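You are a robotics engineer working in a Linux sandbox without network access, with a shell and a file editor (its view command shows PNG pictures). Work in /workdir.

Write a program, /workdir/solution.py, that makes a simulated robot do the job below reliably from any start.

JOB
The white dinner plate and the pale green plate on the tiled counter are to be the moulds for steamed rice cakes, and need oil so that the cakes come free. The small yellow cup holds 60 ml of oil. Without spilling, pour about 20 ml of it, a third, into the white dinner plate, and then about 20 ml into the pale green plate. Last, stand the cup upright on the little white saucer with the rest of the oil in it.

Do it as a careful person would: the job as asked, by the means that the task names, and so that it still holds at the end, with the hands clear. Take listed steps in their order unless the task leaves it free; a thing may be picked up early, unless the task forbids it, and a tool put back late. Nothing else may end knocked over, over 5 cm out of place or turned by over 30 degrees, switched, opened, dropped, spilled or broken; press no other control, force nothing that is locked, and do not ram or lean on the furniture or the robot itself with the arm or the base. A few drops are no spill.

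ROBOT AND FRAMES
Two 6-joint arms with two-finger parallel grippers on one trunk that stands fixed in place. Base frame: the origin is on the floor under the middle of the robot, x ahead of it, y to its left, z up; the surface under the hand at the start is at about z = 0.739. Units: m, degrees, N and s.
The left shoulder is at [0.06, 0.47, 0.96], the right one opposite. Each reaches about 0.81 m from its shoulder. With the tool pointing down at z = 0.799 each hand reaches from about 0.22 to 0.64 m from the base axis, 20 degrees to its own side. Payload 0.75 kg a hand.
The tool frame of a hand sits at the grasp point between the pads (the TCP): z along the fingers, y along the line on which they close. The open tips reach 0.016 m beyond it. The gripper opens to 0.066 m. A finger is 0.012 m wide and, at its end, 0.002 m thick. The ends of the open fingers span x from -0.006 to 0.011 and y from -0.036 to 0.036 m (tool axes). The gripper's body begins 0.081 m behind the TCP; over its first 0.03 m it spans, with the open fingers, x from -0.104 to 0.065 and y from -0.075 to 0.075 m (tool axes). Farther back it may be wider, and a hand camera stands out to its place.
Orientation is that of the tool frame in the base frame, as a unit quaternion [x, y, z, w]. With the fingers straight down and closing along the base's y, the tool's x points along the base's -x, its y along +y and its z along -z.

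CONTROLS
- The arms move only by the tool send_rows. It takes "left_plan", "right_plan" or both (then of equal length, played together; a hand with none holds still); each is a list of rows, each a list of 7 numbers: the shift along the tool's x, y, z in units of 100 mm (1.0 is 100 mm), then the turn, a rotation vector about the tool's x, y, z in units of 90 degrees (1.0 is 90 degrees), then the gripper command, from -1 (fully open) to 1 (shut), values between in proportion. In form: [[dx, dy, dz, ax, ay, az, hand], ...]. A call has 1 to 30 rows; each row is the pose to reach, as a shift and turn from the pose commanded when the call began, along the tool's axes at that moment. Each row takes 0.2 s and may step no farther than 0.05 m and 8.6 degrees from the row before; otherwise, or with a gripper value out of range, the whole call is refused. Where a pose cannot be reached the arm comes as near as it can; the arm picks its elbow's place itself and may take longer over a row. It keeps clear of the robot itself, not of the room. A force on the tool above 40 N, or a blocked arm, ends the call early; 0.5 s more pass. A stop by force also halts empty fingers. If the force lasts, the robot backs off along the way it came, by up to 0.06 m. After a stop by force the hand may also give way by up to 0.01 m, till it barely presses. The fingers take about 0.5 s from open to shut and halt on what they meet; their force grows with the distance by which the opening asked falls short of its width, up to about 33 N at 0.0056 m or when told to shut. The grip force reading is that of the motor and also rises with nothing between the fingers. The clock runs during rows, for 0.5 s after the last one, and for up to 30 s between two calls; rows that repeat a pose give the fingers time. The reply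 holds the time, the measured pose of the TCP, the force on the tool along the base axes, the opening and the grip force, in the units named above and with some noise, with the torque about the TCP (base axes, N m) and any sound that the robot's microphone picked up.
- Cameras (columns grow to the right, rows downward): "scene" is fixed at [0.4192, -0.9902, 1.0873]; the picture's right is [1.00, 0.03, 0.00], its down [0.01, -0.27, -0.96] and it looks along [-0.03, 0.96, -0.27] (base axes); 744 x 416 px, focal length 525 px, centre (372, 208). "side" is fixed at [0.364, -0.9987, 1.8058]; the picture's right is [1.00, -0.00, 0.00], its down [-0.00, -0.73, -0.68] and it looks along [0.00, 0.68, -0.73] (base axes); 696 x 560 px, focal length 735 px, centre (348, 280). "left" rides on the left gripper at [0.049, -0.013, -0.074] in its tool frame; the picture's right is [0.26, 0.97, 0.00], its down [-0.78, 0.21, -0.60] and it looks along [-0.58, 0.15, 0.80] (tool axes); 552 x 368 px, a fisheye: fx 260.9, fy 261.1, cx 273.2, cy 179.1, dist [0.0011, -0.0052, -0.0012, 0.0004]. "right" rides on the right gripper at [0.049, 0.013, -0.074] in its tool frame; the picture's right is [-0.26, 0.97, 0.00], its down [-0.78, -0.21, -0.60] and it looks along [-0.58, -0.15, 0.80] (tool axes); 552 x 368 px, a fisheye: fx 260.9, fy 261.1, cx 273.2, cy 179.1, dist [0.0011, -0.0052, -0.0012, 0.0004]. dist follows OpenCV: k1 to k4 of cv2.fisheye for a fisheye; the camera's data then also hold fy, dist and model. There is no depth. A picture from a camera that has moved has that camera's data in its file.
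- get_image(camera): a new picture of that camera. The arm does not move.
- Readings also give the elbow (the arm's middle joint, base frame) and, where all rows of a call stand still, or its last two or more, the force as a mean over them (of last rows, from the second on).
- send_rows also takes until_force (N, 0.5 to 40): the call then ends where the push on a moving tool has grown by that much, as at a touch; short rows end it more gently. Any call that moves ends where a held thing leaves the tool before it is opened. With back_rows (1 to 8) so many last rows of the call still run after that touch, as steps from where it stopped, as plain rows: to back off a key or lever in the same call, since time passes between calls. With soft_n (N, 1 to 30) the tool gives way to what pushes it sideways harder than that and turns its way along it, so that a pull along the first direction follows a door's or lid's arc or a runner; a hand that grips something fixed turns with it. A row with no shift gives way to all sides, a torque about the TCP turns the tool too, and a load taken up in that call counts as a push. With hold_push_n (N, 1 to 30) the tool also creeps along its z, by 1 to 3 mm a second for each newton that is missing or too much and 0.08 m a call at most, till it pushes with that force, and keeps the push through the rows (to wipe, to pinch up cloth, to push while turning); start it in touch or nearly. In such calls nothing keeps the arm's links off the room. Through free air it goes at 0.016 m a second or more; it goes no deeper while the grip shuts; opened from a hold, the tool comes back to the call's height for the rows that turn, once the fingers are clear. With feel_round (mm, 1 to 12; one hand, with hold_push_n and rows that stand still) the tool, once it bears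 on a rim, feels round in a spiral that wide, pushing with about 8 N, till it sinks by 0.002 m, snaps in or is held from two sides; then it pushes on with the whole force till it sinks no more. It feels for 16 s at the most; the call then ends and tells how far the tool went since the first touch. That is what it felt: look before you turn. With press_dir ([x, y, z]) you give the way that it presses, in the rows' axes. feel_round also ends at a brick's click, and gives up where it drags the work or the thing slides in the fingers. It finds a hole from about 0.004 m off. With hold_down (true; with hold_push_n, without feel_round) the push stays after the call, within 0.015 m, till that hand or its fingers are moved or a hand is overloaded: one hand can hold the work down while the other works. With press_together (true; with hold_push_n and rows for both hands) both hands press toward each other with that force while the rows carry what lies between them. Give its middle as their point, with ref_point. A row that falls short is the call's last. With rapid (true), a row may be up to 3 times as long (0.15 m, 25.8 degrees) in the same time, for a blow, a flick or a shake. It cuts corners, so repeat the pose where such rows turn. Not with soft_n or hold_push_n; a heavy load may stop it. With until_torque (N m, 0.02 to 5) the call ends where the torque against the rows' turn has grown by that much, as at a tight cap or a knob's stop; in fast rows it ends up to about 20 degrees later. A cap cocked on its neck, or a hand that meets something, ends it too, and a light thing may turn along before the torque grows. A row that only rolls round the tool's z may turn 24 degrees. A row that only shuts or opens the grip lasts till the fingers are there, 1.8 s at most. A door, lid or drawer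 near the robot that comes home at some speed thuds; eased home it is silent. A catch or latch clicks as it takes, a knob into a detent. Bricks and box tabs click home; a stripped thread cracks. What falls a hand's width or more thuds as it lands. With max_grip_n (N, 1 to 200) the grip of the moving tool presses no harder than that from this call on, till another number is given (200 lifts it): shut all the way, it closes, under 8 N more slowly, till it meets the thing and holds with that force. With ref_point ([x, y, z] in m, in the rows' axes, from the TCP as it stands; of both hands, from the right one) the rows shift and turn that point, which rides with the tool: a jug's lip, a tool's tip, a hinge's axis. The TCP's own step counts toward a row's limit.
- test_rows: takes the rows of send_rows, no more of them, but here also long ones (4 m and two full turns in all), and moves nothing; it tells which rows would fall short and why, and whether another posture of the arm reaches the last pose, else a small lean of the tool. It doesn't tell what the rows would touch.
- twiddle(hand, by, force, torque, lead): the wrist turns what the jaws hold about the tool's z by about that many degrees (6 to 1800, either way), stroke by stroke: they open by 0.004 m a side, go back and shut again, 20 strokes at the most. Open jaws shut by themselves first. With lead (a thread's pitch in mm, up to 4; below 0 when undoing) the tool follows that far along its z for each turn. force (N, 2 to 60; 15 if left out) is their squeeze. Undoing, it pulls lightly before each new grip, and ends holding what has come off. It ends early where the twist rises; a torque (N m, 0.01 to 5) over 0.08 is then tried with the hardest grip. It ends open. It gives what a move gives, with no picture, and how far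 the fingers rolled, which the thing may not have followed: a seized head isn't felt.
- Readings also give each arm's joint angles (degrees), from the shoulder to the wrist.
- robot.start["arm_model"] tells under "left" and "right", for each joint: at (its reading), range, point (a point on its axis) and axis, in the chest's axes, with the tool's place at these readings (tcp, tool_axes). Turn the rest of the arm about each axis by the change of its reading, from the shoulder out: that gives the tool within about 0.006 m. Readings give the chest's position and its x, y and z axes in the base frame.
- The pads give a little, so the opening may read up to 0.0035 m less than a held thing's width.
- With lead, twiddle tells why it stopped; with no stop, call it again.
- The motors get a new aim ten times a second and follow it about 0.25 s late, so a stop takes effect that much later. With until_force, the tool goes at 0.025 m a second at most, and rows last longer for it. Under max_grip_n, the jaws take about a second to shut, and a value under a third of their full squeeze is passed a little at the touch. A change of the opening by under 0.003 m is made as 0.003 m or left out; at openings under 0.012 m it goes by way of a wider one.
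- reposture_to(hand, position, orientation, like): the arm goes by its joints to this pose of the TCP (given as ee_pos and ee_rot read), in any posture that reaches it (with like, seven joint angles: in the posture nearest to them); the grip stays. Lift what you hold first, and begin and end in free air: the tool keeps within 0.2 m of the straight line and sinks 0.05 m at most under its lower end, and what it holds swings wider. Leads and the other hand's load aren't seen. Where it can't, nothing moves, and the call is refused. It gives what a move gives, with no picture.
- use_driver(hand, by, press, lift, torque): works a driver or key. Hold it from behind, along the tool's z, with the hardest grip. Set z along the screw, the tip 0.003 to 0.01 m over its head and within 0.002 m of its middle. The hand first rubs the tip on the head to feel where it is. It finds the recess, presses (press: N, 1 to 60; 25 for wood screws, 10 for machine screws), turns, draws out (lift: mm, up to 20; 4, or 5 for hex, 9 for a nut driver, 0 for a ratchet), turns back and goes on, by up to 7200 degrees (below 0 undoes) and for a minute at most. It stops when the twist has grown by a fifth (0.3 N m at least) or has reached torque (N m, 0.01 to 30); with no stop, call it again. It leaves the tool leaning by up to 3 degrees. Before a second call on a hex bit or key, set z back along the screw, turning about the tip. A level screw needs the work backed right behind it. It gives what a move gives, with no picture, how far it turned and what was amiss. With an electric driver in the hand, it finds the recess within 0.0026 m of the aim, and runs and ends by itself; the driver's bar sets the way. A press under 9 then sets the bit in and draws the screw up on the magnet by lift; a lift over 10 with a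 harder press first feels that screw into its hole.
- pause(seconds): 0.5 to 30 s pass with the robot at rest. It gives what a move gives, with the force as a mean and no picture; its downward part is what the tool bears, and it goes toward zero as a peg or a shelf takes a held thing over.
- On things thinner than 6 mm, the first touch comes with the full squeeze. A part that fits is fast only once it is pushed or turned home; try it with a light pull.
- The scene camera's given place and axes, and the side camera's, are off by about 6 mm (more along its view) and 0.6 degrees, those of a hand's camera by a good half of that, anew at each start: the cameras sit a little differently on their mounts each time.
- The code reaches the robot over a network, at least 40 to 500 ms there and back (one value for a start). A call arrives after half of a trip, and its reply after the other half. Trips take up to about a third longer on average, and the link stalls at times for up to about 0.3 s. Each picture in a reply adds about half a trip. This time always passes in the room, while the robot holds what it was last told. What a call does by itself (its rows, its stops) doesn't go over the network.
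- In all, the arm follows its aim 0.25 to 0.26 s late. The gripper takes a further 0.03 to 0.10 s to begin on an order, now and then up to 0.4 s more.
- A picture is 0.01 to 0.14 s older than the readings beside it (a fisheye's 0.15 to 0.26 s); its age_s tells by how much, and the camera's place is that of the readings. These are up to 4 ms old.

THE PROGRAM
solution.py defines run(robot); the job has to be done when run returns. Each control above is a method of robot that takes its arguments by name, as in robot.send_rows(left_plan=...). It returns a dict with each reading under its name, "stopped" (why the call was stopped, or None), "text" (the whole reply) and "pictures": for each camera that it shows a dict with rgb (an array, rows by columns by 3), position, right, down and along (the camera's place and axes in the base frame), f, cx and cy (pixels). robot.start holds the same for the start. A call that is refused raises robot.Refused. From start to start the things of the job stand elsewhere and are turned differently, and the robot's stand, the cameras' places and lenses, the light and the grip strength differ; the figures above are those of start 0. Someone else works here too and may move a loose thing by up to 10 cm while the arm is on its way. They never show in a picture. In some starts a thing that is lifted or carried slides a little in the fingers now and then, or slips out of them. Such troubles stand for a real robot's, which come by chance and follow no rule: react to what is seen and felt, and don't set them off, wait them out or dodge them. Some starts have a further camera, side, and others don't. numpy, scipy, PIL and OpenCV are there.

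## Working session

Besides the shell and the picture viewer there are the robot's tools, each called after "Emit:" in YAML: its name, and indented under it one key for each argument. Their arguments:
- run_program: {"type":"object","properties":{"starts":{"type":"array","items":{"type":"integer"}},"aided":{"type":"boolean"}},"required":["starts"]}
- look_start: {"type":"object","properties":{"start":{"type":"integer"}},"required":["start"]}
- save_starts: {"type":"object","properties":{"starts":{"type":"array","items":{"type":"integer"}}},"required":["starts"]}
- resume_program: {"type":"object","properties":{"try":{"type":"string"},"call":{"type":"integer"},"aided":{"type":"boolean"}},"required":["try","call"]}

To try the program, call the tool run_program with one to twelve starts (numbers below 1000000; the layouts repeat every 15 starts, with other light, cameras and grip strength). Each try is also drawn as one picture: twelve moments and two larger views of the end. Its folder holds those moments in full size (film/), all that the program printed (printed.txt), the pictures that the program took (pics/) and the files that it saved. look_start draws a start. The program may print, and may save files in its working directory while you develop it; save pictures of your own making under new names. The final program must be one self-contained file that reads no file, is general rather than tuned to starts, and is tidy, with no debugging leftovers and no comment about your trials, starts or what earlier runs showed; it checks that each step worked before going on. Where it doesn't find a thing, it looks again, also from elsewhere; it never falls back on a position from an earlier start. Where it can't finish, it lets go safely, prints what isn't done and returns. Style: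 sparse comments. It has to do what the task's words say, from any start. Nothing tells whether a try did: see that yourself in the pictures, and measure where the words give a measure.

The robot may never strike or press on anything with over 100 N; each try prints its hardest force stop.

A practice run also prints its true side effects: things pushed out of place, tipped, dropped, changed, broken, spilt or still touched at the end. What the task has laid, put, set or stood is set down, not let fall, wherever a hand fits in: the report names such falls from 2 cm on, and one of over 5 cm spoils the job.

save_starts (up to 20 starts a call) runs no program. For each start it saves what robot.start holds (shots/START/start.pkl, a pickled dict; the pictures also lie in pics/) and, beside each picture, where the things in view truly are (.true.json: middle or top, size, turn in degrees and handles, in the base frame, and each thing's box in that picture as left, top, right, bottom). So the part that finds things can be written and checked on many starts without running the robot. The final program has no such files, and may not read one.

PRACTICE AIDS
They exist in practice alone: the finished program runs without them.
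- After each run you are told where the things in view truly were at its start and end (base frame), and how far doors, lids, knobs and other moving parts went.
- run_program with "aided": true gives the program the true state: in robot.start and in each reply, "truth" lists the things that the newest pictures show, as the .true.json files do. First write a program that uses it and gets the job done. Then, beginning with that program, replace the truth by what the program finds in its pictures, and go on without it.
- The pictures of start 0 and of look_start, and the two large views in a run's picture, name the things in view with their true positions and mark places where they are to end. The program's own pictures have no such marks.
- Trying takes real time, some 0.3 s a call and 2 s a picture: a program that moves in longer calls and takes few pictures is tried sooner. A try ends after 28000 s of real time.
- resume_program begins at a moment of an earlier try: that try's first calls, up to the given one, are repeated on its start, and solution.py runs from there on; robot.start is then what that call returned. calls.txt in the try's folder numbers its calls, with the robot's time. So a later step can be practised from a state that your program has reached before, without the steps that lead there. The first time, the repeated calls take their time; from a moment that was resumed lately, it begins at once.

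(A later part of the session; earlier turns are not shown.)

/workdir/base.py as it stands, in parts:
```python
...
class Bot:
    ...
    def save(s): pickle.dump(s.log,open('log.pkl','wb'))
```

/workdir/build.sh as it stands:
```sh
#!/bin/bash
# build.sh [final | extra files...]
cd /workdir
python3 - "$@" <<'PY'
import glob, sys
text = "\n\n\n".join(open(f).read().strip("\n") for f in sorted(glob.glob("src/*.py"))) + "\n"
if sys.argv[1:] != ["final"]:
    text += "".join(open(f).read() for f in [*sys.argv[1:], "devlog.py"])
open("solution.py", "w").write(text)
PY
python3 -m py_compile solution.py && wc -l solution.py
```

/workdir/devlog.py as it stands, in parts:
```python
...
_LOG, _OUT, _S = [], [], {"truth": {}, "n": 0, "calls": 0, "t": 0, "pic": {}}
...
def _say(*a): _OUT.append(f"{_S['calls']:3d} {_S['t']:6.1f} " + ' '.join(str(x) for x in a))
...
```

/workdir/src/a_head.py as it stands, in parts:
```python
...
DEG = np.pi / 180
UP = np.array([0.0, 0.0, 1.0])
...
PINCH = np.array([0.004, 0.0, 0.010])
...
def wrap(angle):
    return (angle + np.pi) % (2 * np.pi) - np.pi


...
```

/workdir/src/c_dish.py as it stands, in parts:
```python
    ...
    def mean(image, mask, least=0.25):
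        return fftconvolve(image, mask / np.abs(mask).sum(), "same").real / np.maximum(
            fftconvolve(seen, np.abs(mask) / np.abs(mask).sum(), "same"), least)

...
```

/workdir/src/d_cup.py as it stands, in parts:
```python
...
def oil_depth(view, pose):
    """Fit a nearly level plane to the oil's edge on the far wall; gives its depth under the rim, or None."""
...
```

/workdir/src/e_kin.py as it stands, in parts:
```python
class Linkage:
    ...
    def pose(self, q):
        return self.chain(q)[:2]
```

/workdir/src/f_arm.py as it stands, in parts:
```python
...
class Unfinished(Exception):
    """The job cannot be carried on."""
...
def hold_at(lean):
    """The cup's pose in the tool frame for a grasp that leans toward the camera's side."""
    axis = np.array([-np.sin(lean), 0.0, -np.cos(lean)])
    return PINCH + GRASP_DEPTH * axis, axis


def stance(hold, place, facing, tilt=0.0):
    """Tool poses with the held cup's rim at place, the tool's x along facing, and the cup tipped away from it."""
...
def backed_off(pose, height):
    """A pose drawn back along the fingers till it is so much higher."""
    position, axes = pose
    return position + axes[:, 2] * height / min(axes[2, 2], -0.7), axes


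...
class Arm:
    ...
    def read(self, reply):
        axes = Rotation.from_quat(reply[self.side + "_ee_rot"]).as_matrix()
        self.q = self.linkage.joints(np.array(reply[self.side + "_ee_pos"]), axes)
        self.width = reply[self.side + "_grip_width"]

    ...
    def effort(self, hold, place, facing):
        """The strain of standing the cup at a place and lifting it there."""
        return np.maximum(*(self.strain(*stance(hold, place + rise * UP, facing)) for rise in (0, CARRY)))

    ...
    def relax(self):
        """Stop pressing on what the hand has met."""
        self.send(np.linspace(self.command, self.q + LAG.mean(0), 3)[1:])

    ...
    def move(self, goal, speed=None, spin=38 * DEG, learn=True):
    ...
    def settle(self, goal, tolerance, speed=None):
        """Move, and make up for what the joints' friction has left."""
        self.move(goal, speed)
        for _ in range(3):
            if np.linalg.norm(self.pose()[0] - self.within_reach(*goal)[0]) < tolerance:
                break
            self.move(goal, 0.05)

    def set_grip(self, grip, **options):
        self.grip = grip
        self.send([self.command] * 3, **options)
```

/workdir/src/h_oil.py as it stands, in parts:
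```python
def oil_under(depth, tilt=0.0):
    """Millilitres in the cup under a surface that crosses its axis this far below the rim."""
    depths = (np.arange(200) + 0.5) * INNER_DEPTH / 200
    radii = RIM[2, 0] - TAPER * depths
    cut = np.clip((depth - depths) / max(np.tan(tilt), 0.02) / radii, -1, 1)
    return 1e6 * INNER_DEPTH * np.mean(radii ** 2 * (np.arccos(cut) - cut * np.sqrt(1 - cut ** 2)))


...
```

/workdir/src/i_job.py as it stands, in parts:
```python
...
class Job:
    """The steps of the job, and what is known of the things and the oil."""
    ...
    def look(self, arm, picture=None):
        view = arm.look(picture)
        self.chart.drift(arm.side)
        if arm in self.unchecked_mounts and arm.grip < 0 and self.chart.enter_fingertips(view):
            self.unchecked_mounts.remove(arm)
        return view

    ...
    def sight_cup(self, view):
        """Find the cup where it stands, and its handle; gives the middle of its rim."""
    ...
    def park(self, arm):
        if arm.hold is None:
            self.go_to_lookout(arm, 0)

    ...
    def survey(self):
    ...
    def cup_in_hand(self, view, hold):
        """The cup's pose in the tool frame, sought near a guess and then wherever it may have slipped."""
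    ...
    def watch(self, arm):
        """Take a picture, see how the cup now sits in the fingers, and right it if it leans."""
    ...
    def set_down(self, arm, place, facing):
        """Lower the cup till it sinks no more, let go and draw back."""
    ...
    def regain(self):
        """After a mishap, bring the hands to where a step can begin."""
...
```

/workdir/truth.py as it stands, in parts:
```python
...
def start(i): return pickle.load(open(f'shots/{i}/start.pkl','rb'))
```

Emit:
run_program:
  starts: [61,62,63,67]
  aided: true

```text
start 61: the program ran to its end; ended at 268 s after 126 calls; force stops 0; side effects: none; picture: runs/020_start61/film.png
truly, at the start (base frame, m): small cup middle [0.367, -0.011, 0.767], turned 139.0 degrees; dinner plate middle [0.442, -0.218, 0.749], turned 14.0 degrees; cake plate middle [0.423, 0.245, 0.75], turned -64.0 degrees; dipping saucer middle [0.507, 0.002, 0.75], turned -48.0 degrees; dish rag middle [0.692, -0.272, 0.763], its own corners [[0.717, -0.183, 0.742], [0.711, -0.319, 0.742], [0.731, -0.332, 0.844], [0.581, -0.2, 0.743]], 43% lying open; steel dipper middle [0.752, -0.088, 1.262], turned 0.0 degrees; plastic colander middle [0.666, 0.27, 0.774], turned -90.0 degrees; hand towel middle [0.762, -0.181, 1.187], its own corners [[0.739, -0.135, 1.139], [0.756, -0.246, 1.051], [0.766, -0.178, 1.367], [0.782, -0.136, 1.13]], 19% lying open; bag of garlic middle [0.689, 0.372, 1.16], turned -90.0 degrees
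truly, at the end (base frame, m): small cup middle [0.517, 0.011, 0.775], turned 39.0 degrees; dinner plate middle [0.442, -0.218, 0.749], turned 14.0 degrees; cake plate middle [0.423, 0.245, 0.75], turned -64.0 degrees; dipping saucer middle [0.51, 0.004, 0.75], turned -49.0 degrees; bag of garlic middle [0.689, 0.372, 1.16], turned -90.0 degrees; rice bowl middle [0.562, 0.525, 0.765], turned -60.0 degrees; kitchen tap spout middle [0.686, -0.56, 0.976], turned to 0.0 degrees (shut -45.0, open 25.0); plastic colander middle [0.666, 0.27, 0.774], turned -90.0 degrees; seasoning tub middle [0.62, 0.495, 1.331], turned -90.0 degrees; round serving tray middle [0.77, -0.477, 0.99], turned -90.0 degrees; dish rag middle [0.692, -0.272, 0.763], its own corners [[0.717, -0.183, 0.742], [0.711, -0.319, 0.742], [0.731, -0.332, 0.844], [0.581, -0.2, 0.743]], 43% lying open; kitchen tap lever middle [0.679, -0.527, 0.788], turned to 0.0 degrees (shut 0.0, open 50.0); glass pot lid middle [0.695, 0.578, 0.843], turned -90.0 degrees; tub lid middle [0.62, 0.495, 1.371], turned -90.0 degrees; hand towel middle [0.766, 0.185, 1.158], its own corners [[0.751, 0.249, 1.059], [0.764, 0.117, 1.107], [0.775, 0.128, 1.069], [0.785, 0.245, 1.107]], 17% lying open
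truly, parts that move: kitchen tap spout turns from -45 (shut) to 25 (open) degrees: 0 at the start, 0 to 0 on the way, 0 at the end; kitchen tap lever turns from 0 (shut) to 50 (open) degrees: 0 at the start, 0 to 0 on the way, 0 at the end
poured {'dinner plate': 20.5, 'green plate': 19.4} left 19.6 t 268.3 real 1052 []

start 62: the program ran to its end; ended at 217 s after 118 calls; force stops 0; side effects: none; picture: runs/020_start62/film.png
truly, at the start (base frame, m): small cup middle [0.353, 0.077, 0.767], turned 161.0 degrees; dinner plate middle [0.409, -0.139, 0.749], turned -173.0 degrees; cake plate middle [0.393, 0.28, 0.75], turned -117.0 degrees; dipping saucer middle [0.613, 0.052, 0.75], turned 10.0 degrees
truly, at the end (base frame, m): small cup middle [0.623, 0.045, 0.775], turned -37.0 degrees; dinner plate middle [0.409, -0.139, 0.749], turned -173.0 degrees; cake plate middle [0.393, 0.28, 0.75], turned -117.0 degrees; dipping saucer middle [0.616, 0.05, 0.75], turned 9.0 degrees; bag of garlic middle [0.689, 0.422, 1.16], turned -90.0 degrees; kitchen tap spout middle [0.686, -0.51, 0.976], turned to 0.0 degrees (shut -45.0, open 25.0); plastic colander middle [0.666, 0.32, 0.774], turned -90.0 degrees; rice bowl middle [0.562, 0.575, 0.765], turned -60.0 degrees; kitchen tap lever middle [0.679, -0.477, 0.788], turned to 0.0 degrees (shut 0.0, open 50.0); round serving tray middle [0.77, -0.427, 0.99], turned -90.0 degrees; hand towel middle [0.766, 0.235, 1.158], its own corners [[0.751, 0.3, 1.059], [0.764, 0.168, 1.107], [0.775, 0.178, 1.069], [0.785, 0.296, 1.107]], 17% lying open; dish rag middle [0.692, -0.221, 0.763], its own corners [[0.717, -0.133, 0.742], [0.711, -0.269, 0.742], [0.732, -0.281, 0.844], [0.581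, -0.15, 0.743]], 43% lying open
truly, parts that move: kitchen tap spout turns from -45 (shut) to 25 (open) degrees: 0 at the start, 0 to 0 on the way, 0 at the end; kitchen tap lever turns from 0 (shut) to 50 (open) degrees: 0 at the start, 0 to 0 on the way, 0 at the end
poured {'dinner plate': 19.4, 'green plate': 19.0} left 20.4 t 217.4 real 921 []

start 63: the program ran to its end; ended at 197 s after 96 calls; force stops 0; side effects: none; picture: runs/020_start63/film.png
truly, at the start (base frame, m): small cup middle [0.398, 0.016, 0.767], turned -11.0 degrees; dinner plate middle [0.448, -0.342, 0.749], turned 66.0 degrees; cake plate middle [0.451, 0.213, 0.75], turned 9.0 degrees; dipping saucer middle [0.621, -0.14, 0.75], turned -78.0 degrees; bag of garlic middle [0.689, 0.272, 1.16], turned -90.0 degrees; plastic colander middle [0.666, 0.17, 0.774], turned -90.0 degrees; steel dipper middle [0.752, -0.188, 1.262], turned 0.0 degrees
truly, at the end (base frame, m): small cup middle [0.628, -0.135, 0.777], turned 31.0 degrees; dinner plate middle [0.448, -0.342, 0.749], turned 66.0 degrees; cake plate middle [0.451, 0.213, 0.75], turned 9.0 degrees; dipping saucer middle [0.621, -0.14, 0.75], turned -78.0 degrees; rice bowl middle [0.562, 0.425, 0.765], turned -60.0 degrees; bag of garlic middle [0.689, 0.272, 1.16], turned -90.0 degrees; seasoning tub middle [0.62, 0.395, 1.331], turned -90.0 degrees; infrared hob dial middle [0.41, 0.649, 0.769], turned to 0.0 degrees (shut 0.0, open 180.0); glass pot lid middle [0.695, 0.478, 0.843], turned -90.0 degrees; dish rag middle [0.692, -0.371, 0.763], its own corners [[0.717, -0.283, 0.742], [0.711, -0.419, 0.742], [0.732, -0.431, 0.844], [0.581, -0.3, 0.743]], 43% lying open; plastic colander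 middle [0.666, 0.17, 0.774], turned -90.0 degrees; small steel pot middle [0.695, 0.478, 0.78], turned -55.0 degrees; hand towel middle [0.762, -0.281, 1.187], its own corners [[0.739, -0.235, 1.139], [0.756, -0.346, 1.051], [0.766, -0.278, 1.367], [0.782, -0.236, 1.13]], 19% lying open; kitchen tap spout middle [0.686, -0.66, 0.976], turned to 0.0 degrees (shut -45.0, open 25.0); steel dipper middle [0.752, -0.188, 1.262], turned 0.0 degrees
truly, parts that move: kitchen tap spout turns from -45 (shut) to 25 (open) degrees: 0 at the start, 0 to 0 on the way, 0 at the end; infrared hob dial turns from 0 (shut) to 180 (open) degrees: 0 at the start, 0 to 0 on the way, 0 at the end; kitchen tap lever turns from 0 (shut) to 50 (open) degrees: 0 at the start, 0 to 0 on the way, 0 at the end
poured {'dinner plate': 19.0, 'green plate': 18.5} left 21.2 t 197.4 real 754 []

start 67: the program ran to its end; ended at 229 s after 105 calls; force stops 0; side effects: none; picture: runs/020_start67/film.png
truly, at the start (base frame, m): small cup middle [0.418, -0.025, 0.767], turned 64.0 degrees; dinner plate middle [0.436, -0.226, 0.749], turned 153.0 degrees; cake plate middle [0.435, 0.277, 0.75], turned -160.0 degrees; dipping saucer middle [0.538, 0.0, 0.75], turned -36.0 degrees; plastic colander middle [0.666, 0.27, 0.774], turned -90.0 degrees; bag of garlic middle [0.689, 0.372, 1.16], turned -90.0 degrees; dish rag middle [0.692, -0.272, 0.763], its own corners [[0.717, -0.183, 0.742], [0.711, -0.319, 0.742], [0.731, -0.332, 0.844], [0.581, -0.2, 0.743]], 43% lying open; steel dipper middle [0.752, -0.088, 1.262], turned 0.0 degrees; hand towel middle [0.766, 0.185, 1.158], its own corners [[0.751, 0.249, 1.059], [0.764, 0.117, 1.107], [0.775, 0.128, 1.069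], [0.785, 0.245, 1.107]], 17% lying open; hand towel middle [0.762, -0.181, 1.187], its own corners [[0.739, -0.135, 1.139], [0.756, -0.246, 1.051], [0.766, -0.178, 1.367], [0.782, -0.136, 1.13]], 19% lying open
truly, at the end (base frame, m): small cup middle [0.549, -0.009, 0.775], turned -37.0 degrees; dinner plate middle [0.436, -0.226, 0.749], turned 153.0 degrees; cake plate middle [0.435, 0.277, 0.75], turned -160.0 degrees; dipping saucer middle [0.541, -0.004, 0.75], turned -36.0 degrees; bag of garlic middle [0.689, 0.372, 1.16], turned -90.0 degrees; rice bowl middle [0.562, 0.525, 0.765], turned -60.0 degrees; kitchen tap spout middle [0.686, -0.56, 0.976], turned to 0.0 degrees (shut -45.0, open 25.0); plastic colander middle [0.666, 0.27, 0.774], turned -90.0 degrees; seasoning tub middle [0.62, 0.495, 1.331], turned -90.0 degrees; kitchen tap lever middle [0.679, -0.527, 0.788], turned to 0.0 degrees (shut 0.0, open 50.0); round serving tray middle [0.77, -0.477, 0.99], turned -90.0 degrees; dish rag middle [0.692, -0.272, 0.763], its own corners [[0.717, -0.183, 0.742], [0.711, -0.319, 0.742], [0.731, -0.332, 0.844], [0.581, -0.2, 0.743]], 43% lying open; glass pot lid middle [0.695, 0.578, 0.843], turned -90.0 degrees; hand towel middle [0.766, 0.185, 1.158], its own corners [[0.751, 0.249, 1.059], [0.764, 0.117, 1.107], [0.775, 0.128, 1.069], [0.785, 0.245, 1.107]], 17% lying open
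truly, parts that move: kitchen tap lever turns from 0 (shut) to 50 (open) degrees: 0 at the start, 0 to 0 on the way, 0 at the end; kitchen tap spout turns from -45 (shut) to 25 (open) degrees: 0 at the start, 0 to 0 on the way, 0 at the end
poured {'dinner plate': 19.5, 'green plate': 19.1} left 21.2 t 228.5 real 937 []
```

```bash
cd /workdir && cat > mm.py <<'EOF'
import sys, glob, os
from PIL import Image, ImageDraw
# mm.py cols scale RUN:n,n,n RUN:n,n
cols, sc = int(sys.argv[1]), float(sys.argv[2]); ims = []
for a in sys.argv[3:]:
    r, ns = a.split(':')
    for n in ns.split(','):
        f = glob.glob(f'/workdir/runs/{r}/pics/{int(n):03d}_*.png')
        if not f: continue
        im = Image.open(f[0]).convert('RGB').resize((int(552 * sc), int(368 * sc)), Image.LANCZOS)
        ImageDraw.Draw(im).text((3, 3), f'{r[4:]} {os.path.basename(f[0])[:-4]}', fill=(255, 0, 255)); ims.append(im)
w, h = ims[0].size; M = Image.new('RGB', (w * cols, h * -(-len(ims) // cols)))
for i, im in enumerate(ims): M.paste(im, (i % cols * w, i // cols * h))
M.save('/workdir/v/m.png')
EOF
ls runs/019_start61/pics | grep png | tr '\n' ' ' | cut -c1-400; echo; ls runs/019_start62/pics | grep png | tr '\n' ' ' | tail -c 420; echo; awk '$1>102{printf "%s:%s%s ", $1, $2, ($4=="get_image"?"P":($4=="pause"?"w":""))}' runs/019_start62/calls.txt; python3 mm.py 4 0.62 019_start61:10,14,27,31,38,40,44,48 019_start63:11,15,25,27 019_start67:10,17,19,21
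```

```text
000_left.png 000_right.png 000_scene.png 000_side.png 004_right.png 005_left.png 009_right.png 011_right.png 013_right.png 019_right.png 036_right.png 038_right.png 041_right.png 050_right.png 052_right.png 055_right.png 057_right.png 062_right.png 063_right.png 064_right.png 069_right.png 078_right.png 079_right.png 081_right.png 090_right.png 091_right.png 092_left.png 094_right.png 109_left.png

075_right.png 076_left.png 078_right.png 093_left.png 095_left.png 100_left.png 108_left.png 111_left.png 113_left.png 118_left.png 123_left.png 124_left.png 125_left.png 129_left.png 137_left.png 138_left.png 139_right.png 141_left.png 154_left.png 156_left.png 159_left.png 163_left.png 166_left.png 168_right.png 170_left.png 182_left.png 184_left.png 187_left.png 190_left.png 194_left.png 196_left.png 209_left.png 
103:182.8 104:187.4 105:187.4P 106:188.8 107:194.2 108:197.7w 109:201.1 110:209.7w 111:209.8P 112:210.1P 113:210.5P 114:214.9 115:214.9P 116:217.9 117:219.3 118:220.9 119:222.2 120:224.0 121:225.2 122:226.4 123:227.8 124:229.7 125:236.4 126:236.5P 127:238.2 128:238.3P 129:240.8 130:242.0 131:242.1P 132:244.7 133:245.8 134:247.8 135:247.9P 136:252.1 137:252.2P 138:255.2 139:255.4P 140:258.6 141:258.7P 142:261.4 143:263.2 144:264.8 145:266.4 146:268.2 147:269.3 148:270.5 149:271.8 150:274.2 151:276.1 152:276.2P 153:277.9 154:278.0P 155:280.5 156:280.6P 157:281.7 158:283.1 159:283.2P 160:286.3 161:287.4 162:289.4 163:289.5P 164:293.0 165:293.0P 166:295.6 167:297.7 168:299.1 169:300.9 170:302.9 171:304.9 172:305.8 173:307.0 174:308.8 175:311.3 176:311.3P 177:314.9 
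```

View /workdir/v/m.png

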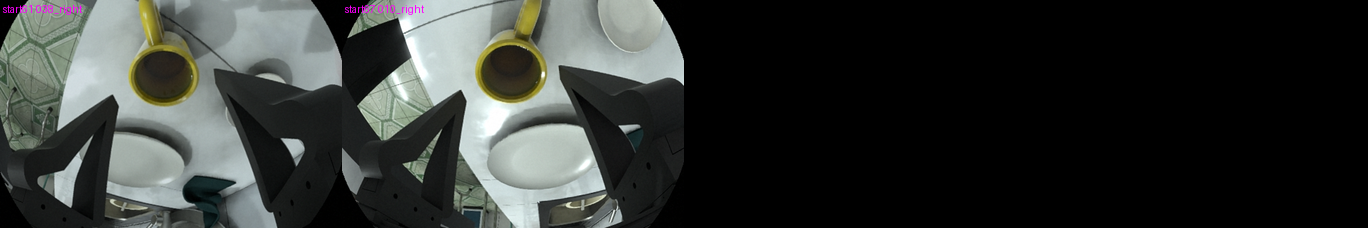

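```bash
cd /workdir && sed -i "s|f = glob.glob(f'/workdir/runs/{r}/pics/{int(n):03d}_\*.png')|f = [x for x in sorted(glob.glob(f'/workdir/runs/{r}/pics/*.png')) if '/000_' not in x][int(n):][:1]|" mm.py && python3 mm.py 4 0.62 019_start61:4,5,6,8,9,10,12,13 019_start63:4,5,6,8 019_start67:4,5,6,8
```

```text
(no output)
```

View /workdir/v/m.png

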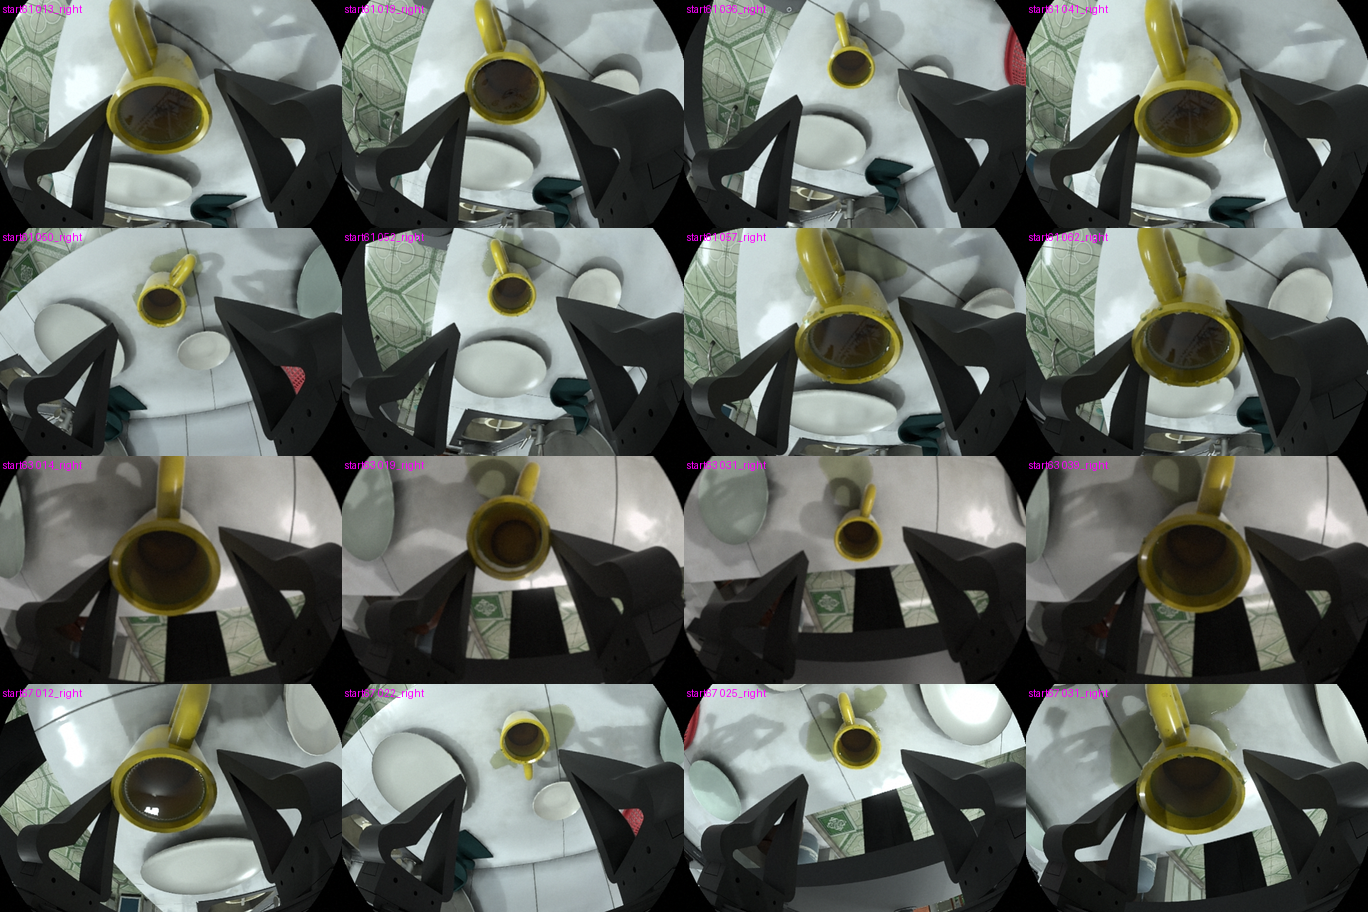

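```bash
cd /workdir && python3 mm.py 4 0.62 019_start62:-13,-12,-11,-10,-9,-8,-7,-6,-5,-4,-3,-2
```

```text
(no output)
```

View /workdir/v/m.png

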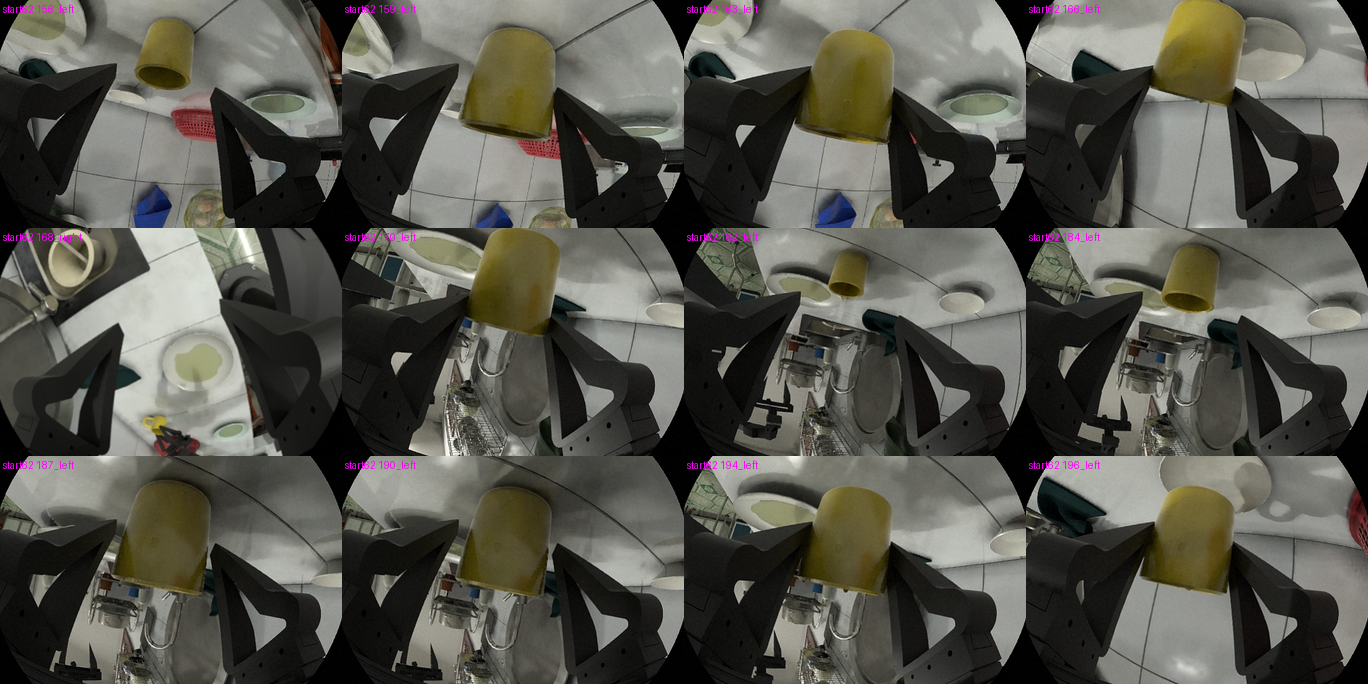

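```bash
cd /workdir && cat > t50.py <<'EOF'
import sys,re,glob,ast
import numpy as np
lifts=carries=0
for d in sorted(x for g in sys.argv[1:] for x in glob.glob(f'runs/{g}_*')):
    try: L=open(d+'/trace.txt').read().split('\n')
    except: continue
    phase=None; ev=[]; n=0; oil=None
    for l in L:
        if 'CLOSE ON' in l: phase='pre'; n+=1
        if ' pic ' in l: mode=l.split()[5]
        if 'TIP' in l: phase='tip'
        if 'slipped' in l and 'EXC' in l: ev.append(f'OUT@{n}:{"lift" if phase=="pre" else phase}')
        if 'in hand' in l and mode=='watch' and 'None' not in l:
            a=[np.array(x.split(),float) for x in re.findall(r'\[([^\]]*)\]',l)]
            sl=(a[0]-a[2]); 
            if np.linalg.norm(sl)>6: ev.append(f'slide@{n}:{"lift" if phase=="pre" else phase} {np.linalg.norm(sl):.0f}mm(x{sl[0]:.0f} y{sl[1]:.0f}) {a[1][0]-a[3][0]:.0f}deg')
            phase='carry'
    lifts+=n
    if ev: print(d[5:],n,ev)
print('lifts',lifts)
EOF
python3 t50.py 012 013 014 015 016 017 018 020; cat exp_cycles.py | head -50
```

```text
013_start15 4 ['slide@1:lift 25mm(x6 y-0) 12deg']
013_start18 4 ['slide@2:lift 26mm(x7 y0) 10deg']
013_start20 5 ['slide@3:carry 6mm(x6 y0) 11deg']
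013_start23 2 ['OUT@2:lift']
014_start15 10 ['slide@6:lift 34mm(x1 y-0) 14deg', 'slide@8:lift 24mm(x7 y-0) 13deg', 'OUT@9:carry']
014_start18 10 ['slide@9:lift 17mm(x-8 y0) 1deg']
014_start19 10 ['OUT@3:lift', 'OUT@8:lift']
015_start15 1 ['slide@1:carry 7mm(x-0 y0) 1deg']
015_start18 1 ['OUT@1:carry', 'slide@1:carry 28mm(x2 y-1) 13deg', 'OUT@1:carry', 'slide@1:carry 29mm(x5 y-1) 6deg', 'slide@1:carry 34mm(x10 y0) 21deg']
015_start19 1 ['OUT@1:carry', 'slide@1:carry 23mm(x0 y-0) 9deg']
015_start23 1 ['slide@1:carry 38mm(x17 y1) 16deg', 'slide@1:carry 35mm(x21 y-1) 28deg']
015_start25 2 ['OUT@1:lift', 'slide@2:carry 23mm(x-6 y-0) 0deg', 'slide@2:carry 24mm(x-3 y0) 0deg']
015_start26 1 ['slide@1:carry 32mm(x10 y0) 15deg', 'slide@1:carry 33mm(x12 y-0) 11deg', 'OUT@1:carry']
015_start6 2 ['OUT@1:lift', 'slide@2:carry 9mm(x8 y-0) 16deg']
017_start31 5 ['slide@2:lift 22mm(x6 y0) 6deg', 'OUT@3:lift']
017_start44 6 ['slide@1:lift 31mm(x1 y0) 11deg', 'OUT@3:lift']
018_start36 6 ['slide@2:lift 30mm(x6 y0) 12deg', 'OUT@5:carry']
020_start61 4 ['slide@2:lift 23mm(x7 y0) 12deg']
lifts 187

def run(robot):
    job = Job(robot)
    job.survey()
    arm, hold, facing = job.plan_grasp("dinner plate")
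    tally = []
    try:
        job.pick_up("dinner plate")
    except Upset:
        job.regain(); job.pick_up("dinner plate")
    arm = job.holder(); facing = arm.facing(); lean = lean_of(arm.hold)
    lean = LEANS[np.argmin(np.abs(LEANS - lean))]
    position, axes = arm.pose()
    job.set_down(arm, flat(position + axes @ arm.hold[0]) + (COUNTER + CUP_HEIGHT) * UP, facing)
    place = job.sight_cup(job.look(arm))
    def cup_z(): return _S['truth']['small cup']['centre'][2]
    for n in range(24):
        force, depth, speed = [(10, 0.028, 0.07), (200, 0.040, 0.07), (30, 0.028, 0.02)][n % 3]
        axis = hold_at(lean)[1]; hold = PINCH + depth * axis, axis
        try:
            for tolerance in (0.003, 0.004, 0.006):
                arm.settle(stance(hold, place, facing), 0.003, 0.06)
                position, axes = arm.pose()
                seen = job.cup_in_hand(job.look(arm), ((place - position) @ axes, UP @ axes))
                if seen is None: raise Upset('unseen')
                place = position + axes @ seen[0]
                if np.abs(seen[0] - hold[0]).max() < tolerance: break
            arm.set_grip(1, max_grip_n=3)
            arm.set_grip(1, max_grip_n=force)
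            position, axes = arm.pose()
            arm.hold, arm.offset = ((place - position) @ axes * (1, 0, 1), UP @ axes), wrap(job.handle - facing)
            z0, c0 = position[2], cup_z()
            arm.settle(stance(arm.hold, place + CARRY * UP, facing), 0.007, speed)
            slid = arm.pose()[0][2] - z0 - cup_z() + c0
            tally.append(f"{'abc'[n % 3]}{slid * 1e3:.0f}" if slid > 0.004 else '.')
            _say('CYCLE', n, tally[-1])
            if slid > 0.004:
                job.watch(arm)
                job.set_down(arm, place, facing)
                place = job.sight_cup(job.look(arm))
            else:
                arm.move(stance(arm.hold, place + 0.006 * UP, facing), 0.05, learn=False)
                arm.move(stance(arm.hold, place - 0.004 * UP, facing), 0.02, learn=False)
                arm.relax()
                arm.hold = None
                arm.set_grip(-1, max_grip_n=2)
        except Upset as e:
            tally.append('abc'[n % 3] + ('OUT' if 'slipped' in str(e) else '?'))
            _say('CYCLE', n, tally[-1])
            if arm.hold is not None: break
```

```bash
cd /workdir && cat > exp_harm.py <<'EOF'

# ---- experiment: how much oil does a slip cost, by the way the cup is held ----
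DESIGNS = {'B': (0.032, 0.031, 30, 0), 'C': (0.032, 0.031, 10, 0), 'E': (0.032, 0.031, 30, 50)}
def run(robot):
    job = Job(robot)
    job.survey()
    rng = np.random.default_rng(int(np.asarray(robot.start['pictures']['scene']['rgb']).sum()) % 100000)
    names = list(DESIGNS); k = int(rng.integers(len(names)))
    tally, oil, fresh, arm = [], None, True, None
    def true(): t = _S['truth']['small cup']; return t['centre'][2], t.get('tilt'), t['yaw']
    def level():
        out = []
        for _ in range(2):
            view = job.look(arm); position, axes = view.tool
            seen = job.cup_in_hand(view, ((place - position) @ axes, UP @ axes))
            d = seen and oil_depth(view, (position + axes @ seen[0], axes @ seen[1]))
            if d: out.append(oil_under(d))
        return np.mean(out) if out else np.nan
    for n in range(30):
        name = names[k % len(names)]; depth, carry, force, askew = DESIGNS[name]
        try:
            if fresh:
                for again in range(3):
                    place = job.chart.place('cup')
                    options = [(float(a.effort(hold_at(l * DEG), place, (np.pi if job.handle is None else job.handle) - s * askew * DEG)) + abs(l) / 30, i, l, s) for i, a in enumerate(job.arms) for l in (0, 6, 12, -6, -12) for s in (1, -1)]
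                    cost, i, lean, s = min(options)
                    if not np.isfinite(cost): raise Unfinished('reach')
                    if arm is not None and arm is not job.arms[i]: job.park(arm)
                    arm = job.arms[i]; facing = (np.pi if job.handle is None else job.handle) - s * askew * DEG
                    axis = hold_at(lean * DEG)[1]; hold = PINCH + depth * axis, axis
                    before = job.handle
                    arm.move(backed_off(stance(hold, place, facing), 0.10 if again == 0 else 0.06))
                    seen = job.sight_cup(job.look(arm))
                    if seen is None: raise Unfinished('cup not upright')
                    if again and before is not None and abs(wrap(job.handle - before)) < 6 * DEG: break
                place = seen
            for tolerance in (0.003, 0.004, 0.006):
                arm.settle(stance(hold, place, facing), 0.003, 0.06)
                if not fresh and n % 4: break
                position, axes = arm.pose()
                seen = job.cup_in_hand(job.look(arm), ((place - position) @ axes, UP @ axes))
                if seen is None: raise Unfinished('unseen')
                place = position + axes @ seen[0]
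                if np.abs(seen[0] - hold[0]).max() < tolerance: break
            if fresh:
                new = level()
                if oil is not None: tally[-1] += f' lost {oil - new:.1f}'
                oil = new
                if oil < 56.5: break
            fresh = False
            arm.set_grip(1, max_grip_n=3)
            arm.set_grip(1, max_grip_n=force)
            position, axes = arm.pose()
            arm.hold, arm.offset = ((place - position) @ axes * (1, 0, 1), UP @ axes), wrap(job.handle - facing)
            z0, c0, w0 = position[2], true()[0], arm.width
            arm.settle(stance(arm.hold, place + carry * UP, facing), 0.007, 0.07)
            slid = arm.pose()[0][2] - z0 - true()[0] + c0
            _say('CYCLE', n, name, f'slid {slid * 1e3:.0f} w {w0} {arm.width}', true())
            if slid > 0.005:
                tally.append(f'{n}{name} slid {slid * 1e3:.0f} tilt {true()[1]} dw {(arm.width - w0) * 1e3:.1f}')
                job.watch(arm); job.set_down(arm, place, facing)
                fresh = True; k += 1
            else:
                arm.move(stance(arm.hold, place + 0.005 * UP, facing), 0.05, learn=False)
                arm.move(stance(arm.hold, place - 0.004 * UP, facing), 0.02, learn=False)
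                arm.relax()
                arm.hold = None
                arm.set_grip(-1, max_grip_n=2)
        except Upset as e:
            tally.append(f'{n}{name} ' + ('OUT' if 'slipped' in str(e) else str(e)) + f' tilt {true()[1]}')
            if arm.hold is not None: break
            here = job.handle; job.regain(); job.handle = here
            fresh = True; k += 1
        except Unfinished as e:
            tally.append(f'{n}{name} {e}'); break
    print(n, tally)
EOF
./build.sh exp_harm.py
```

```text
1499 solution.py
```

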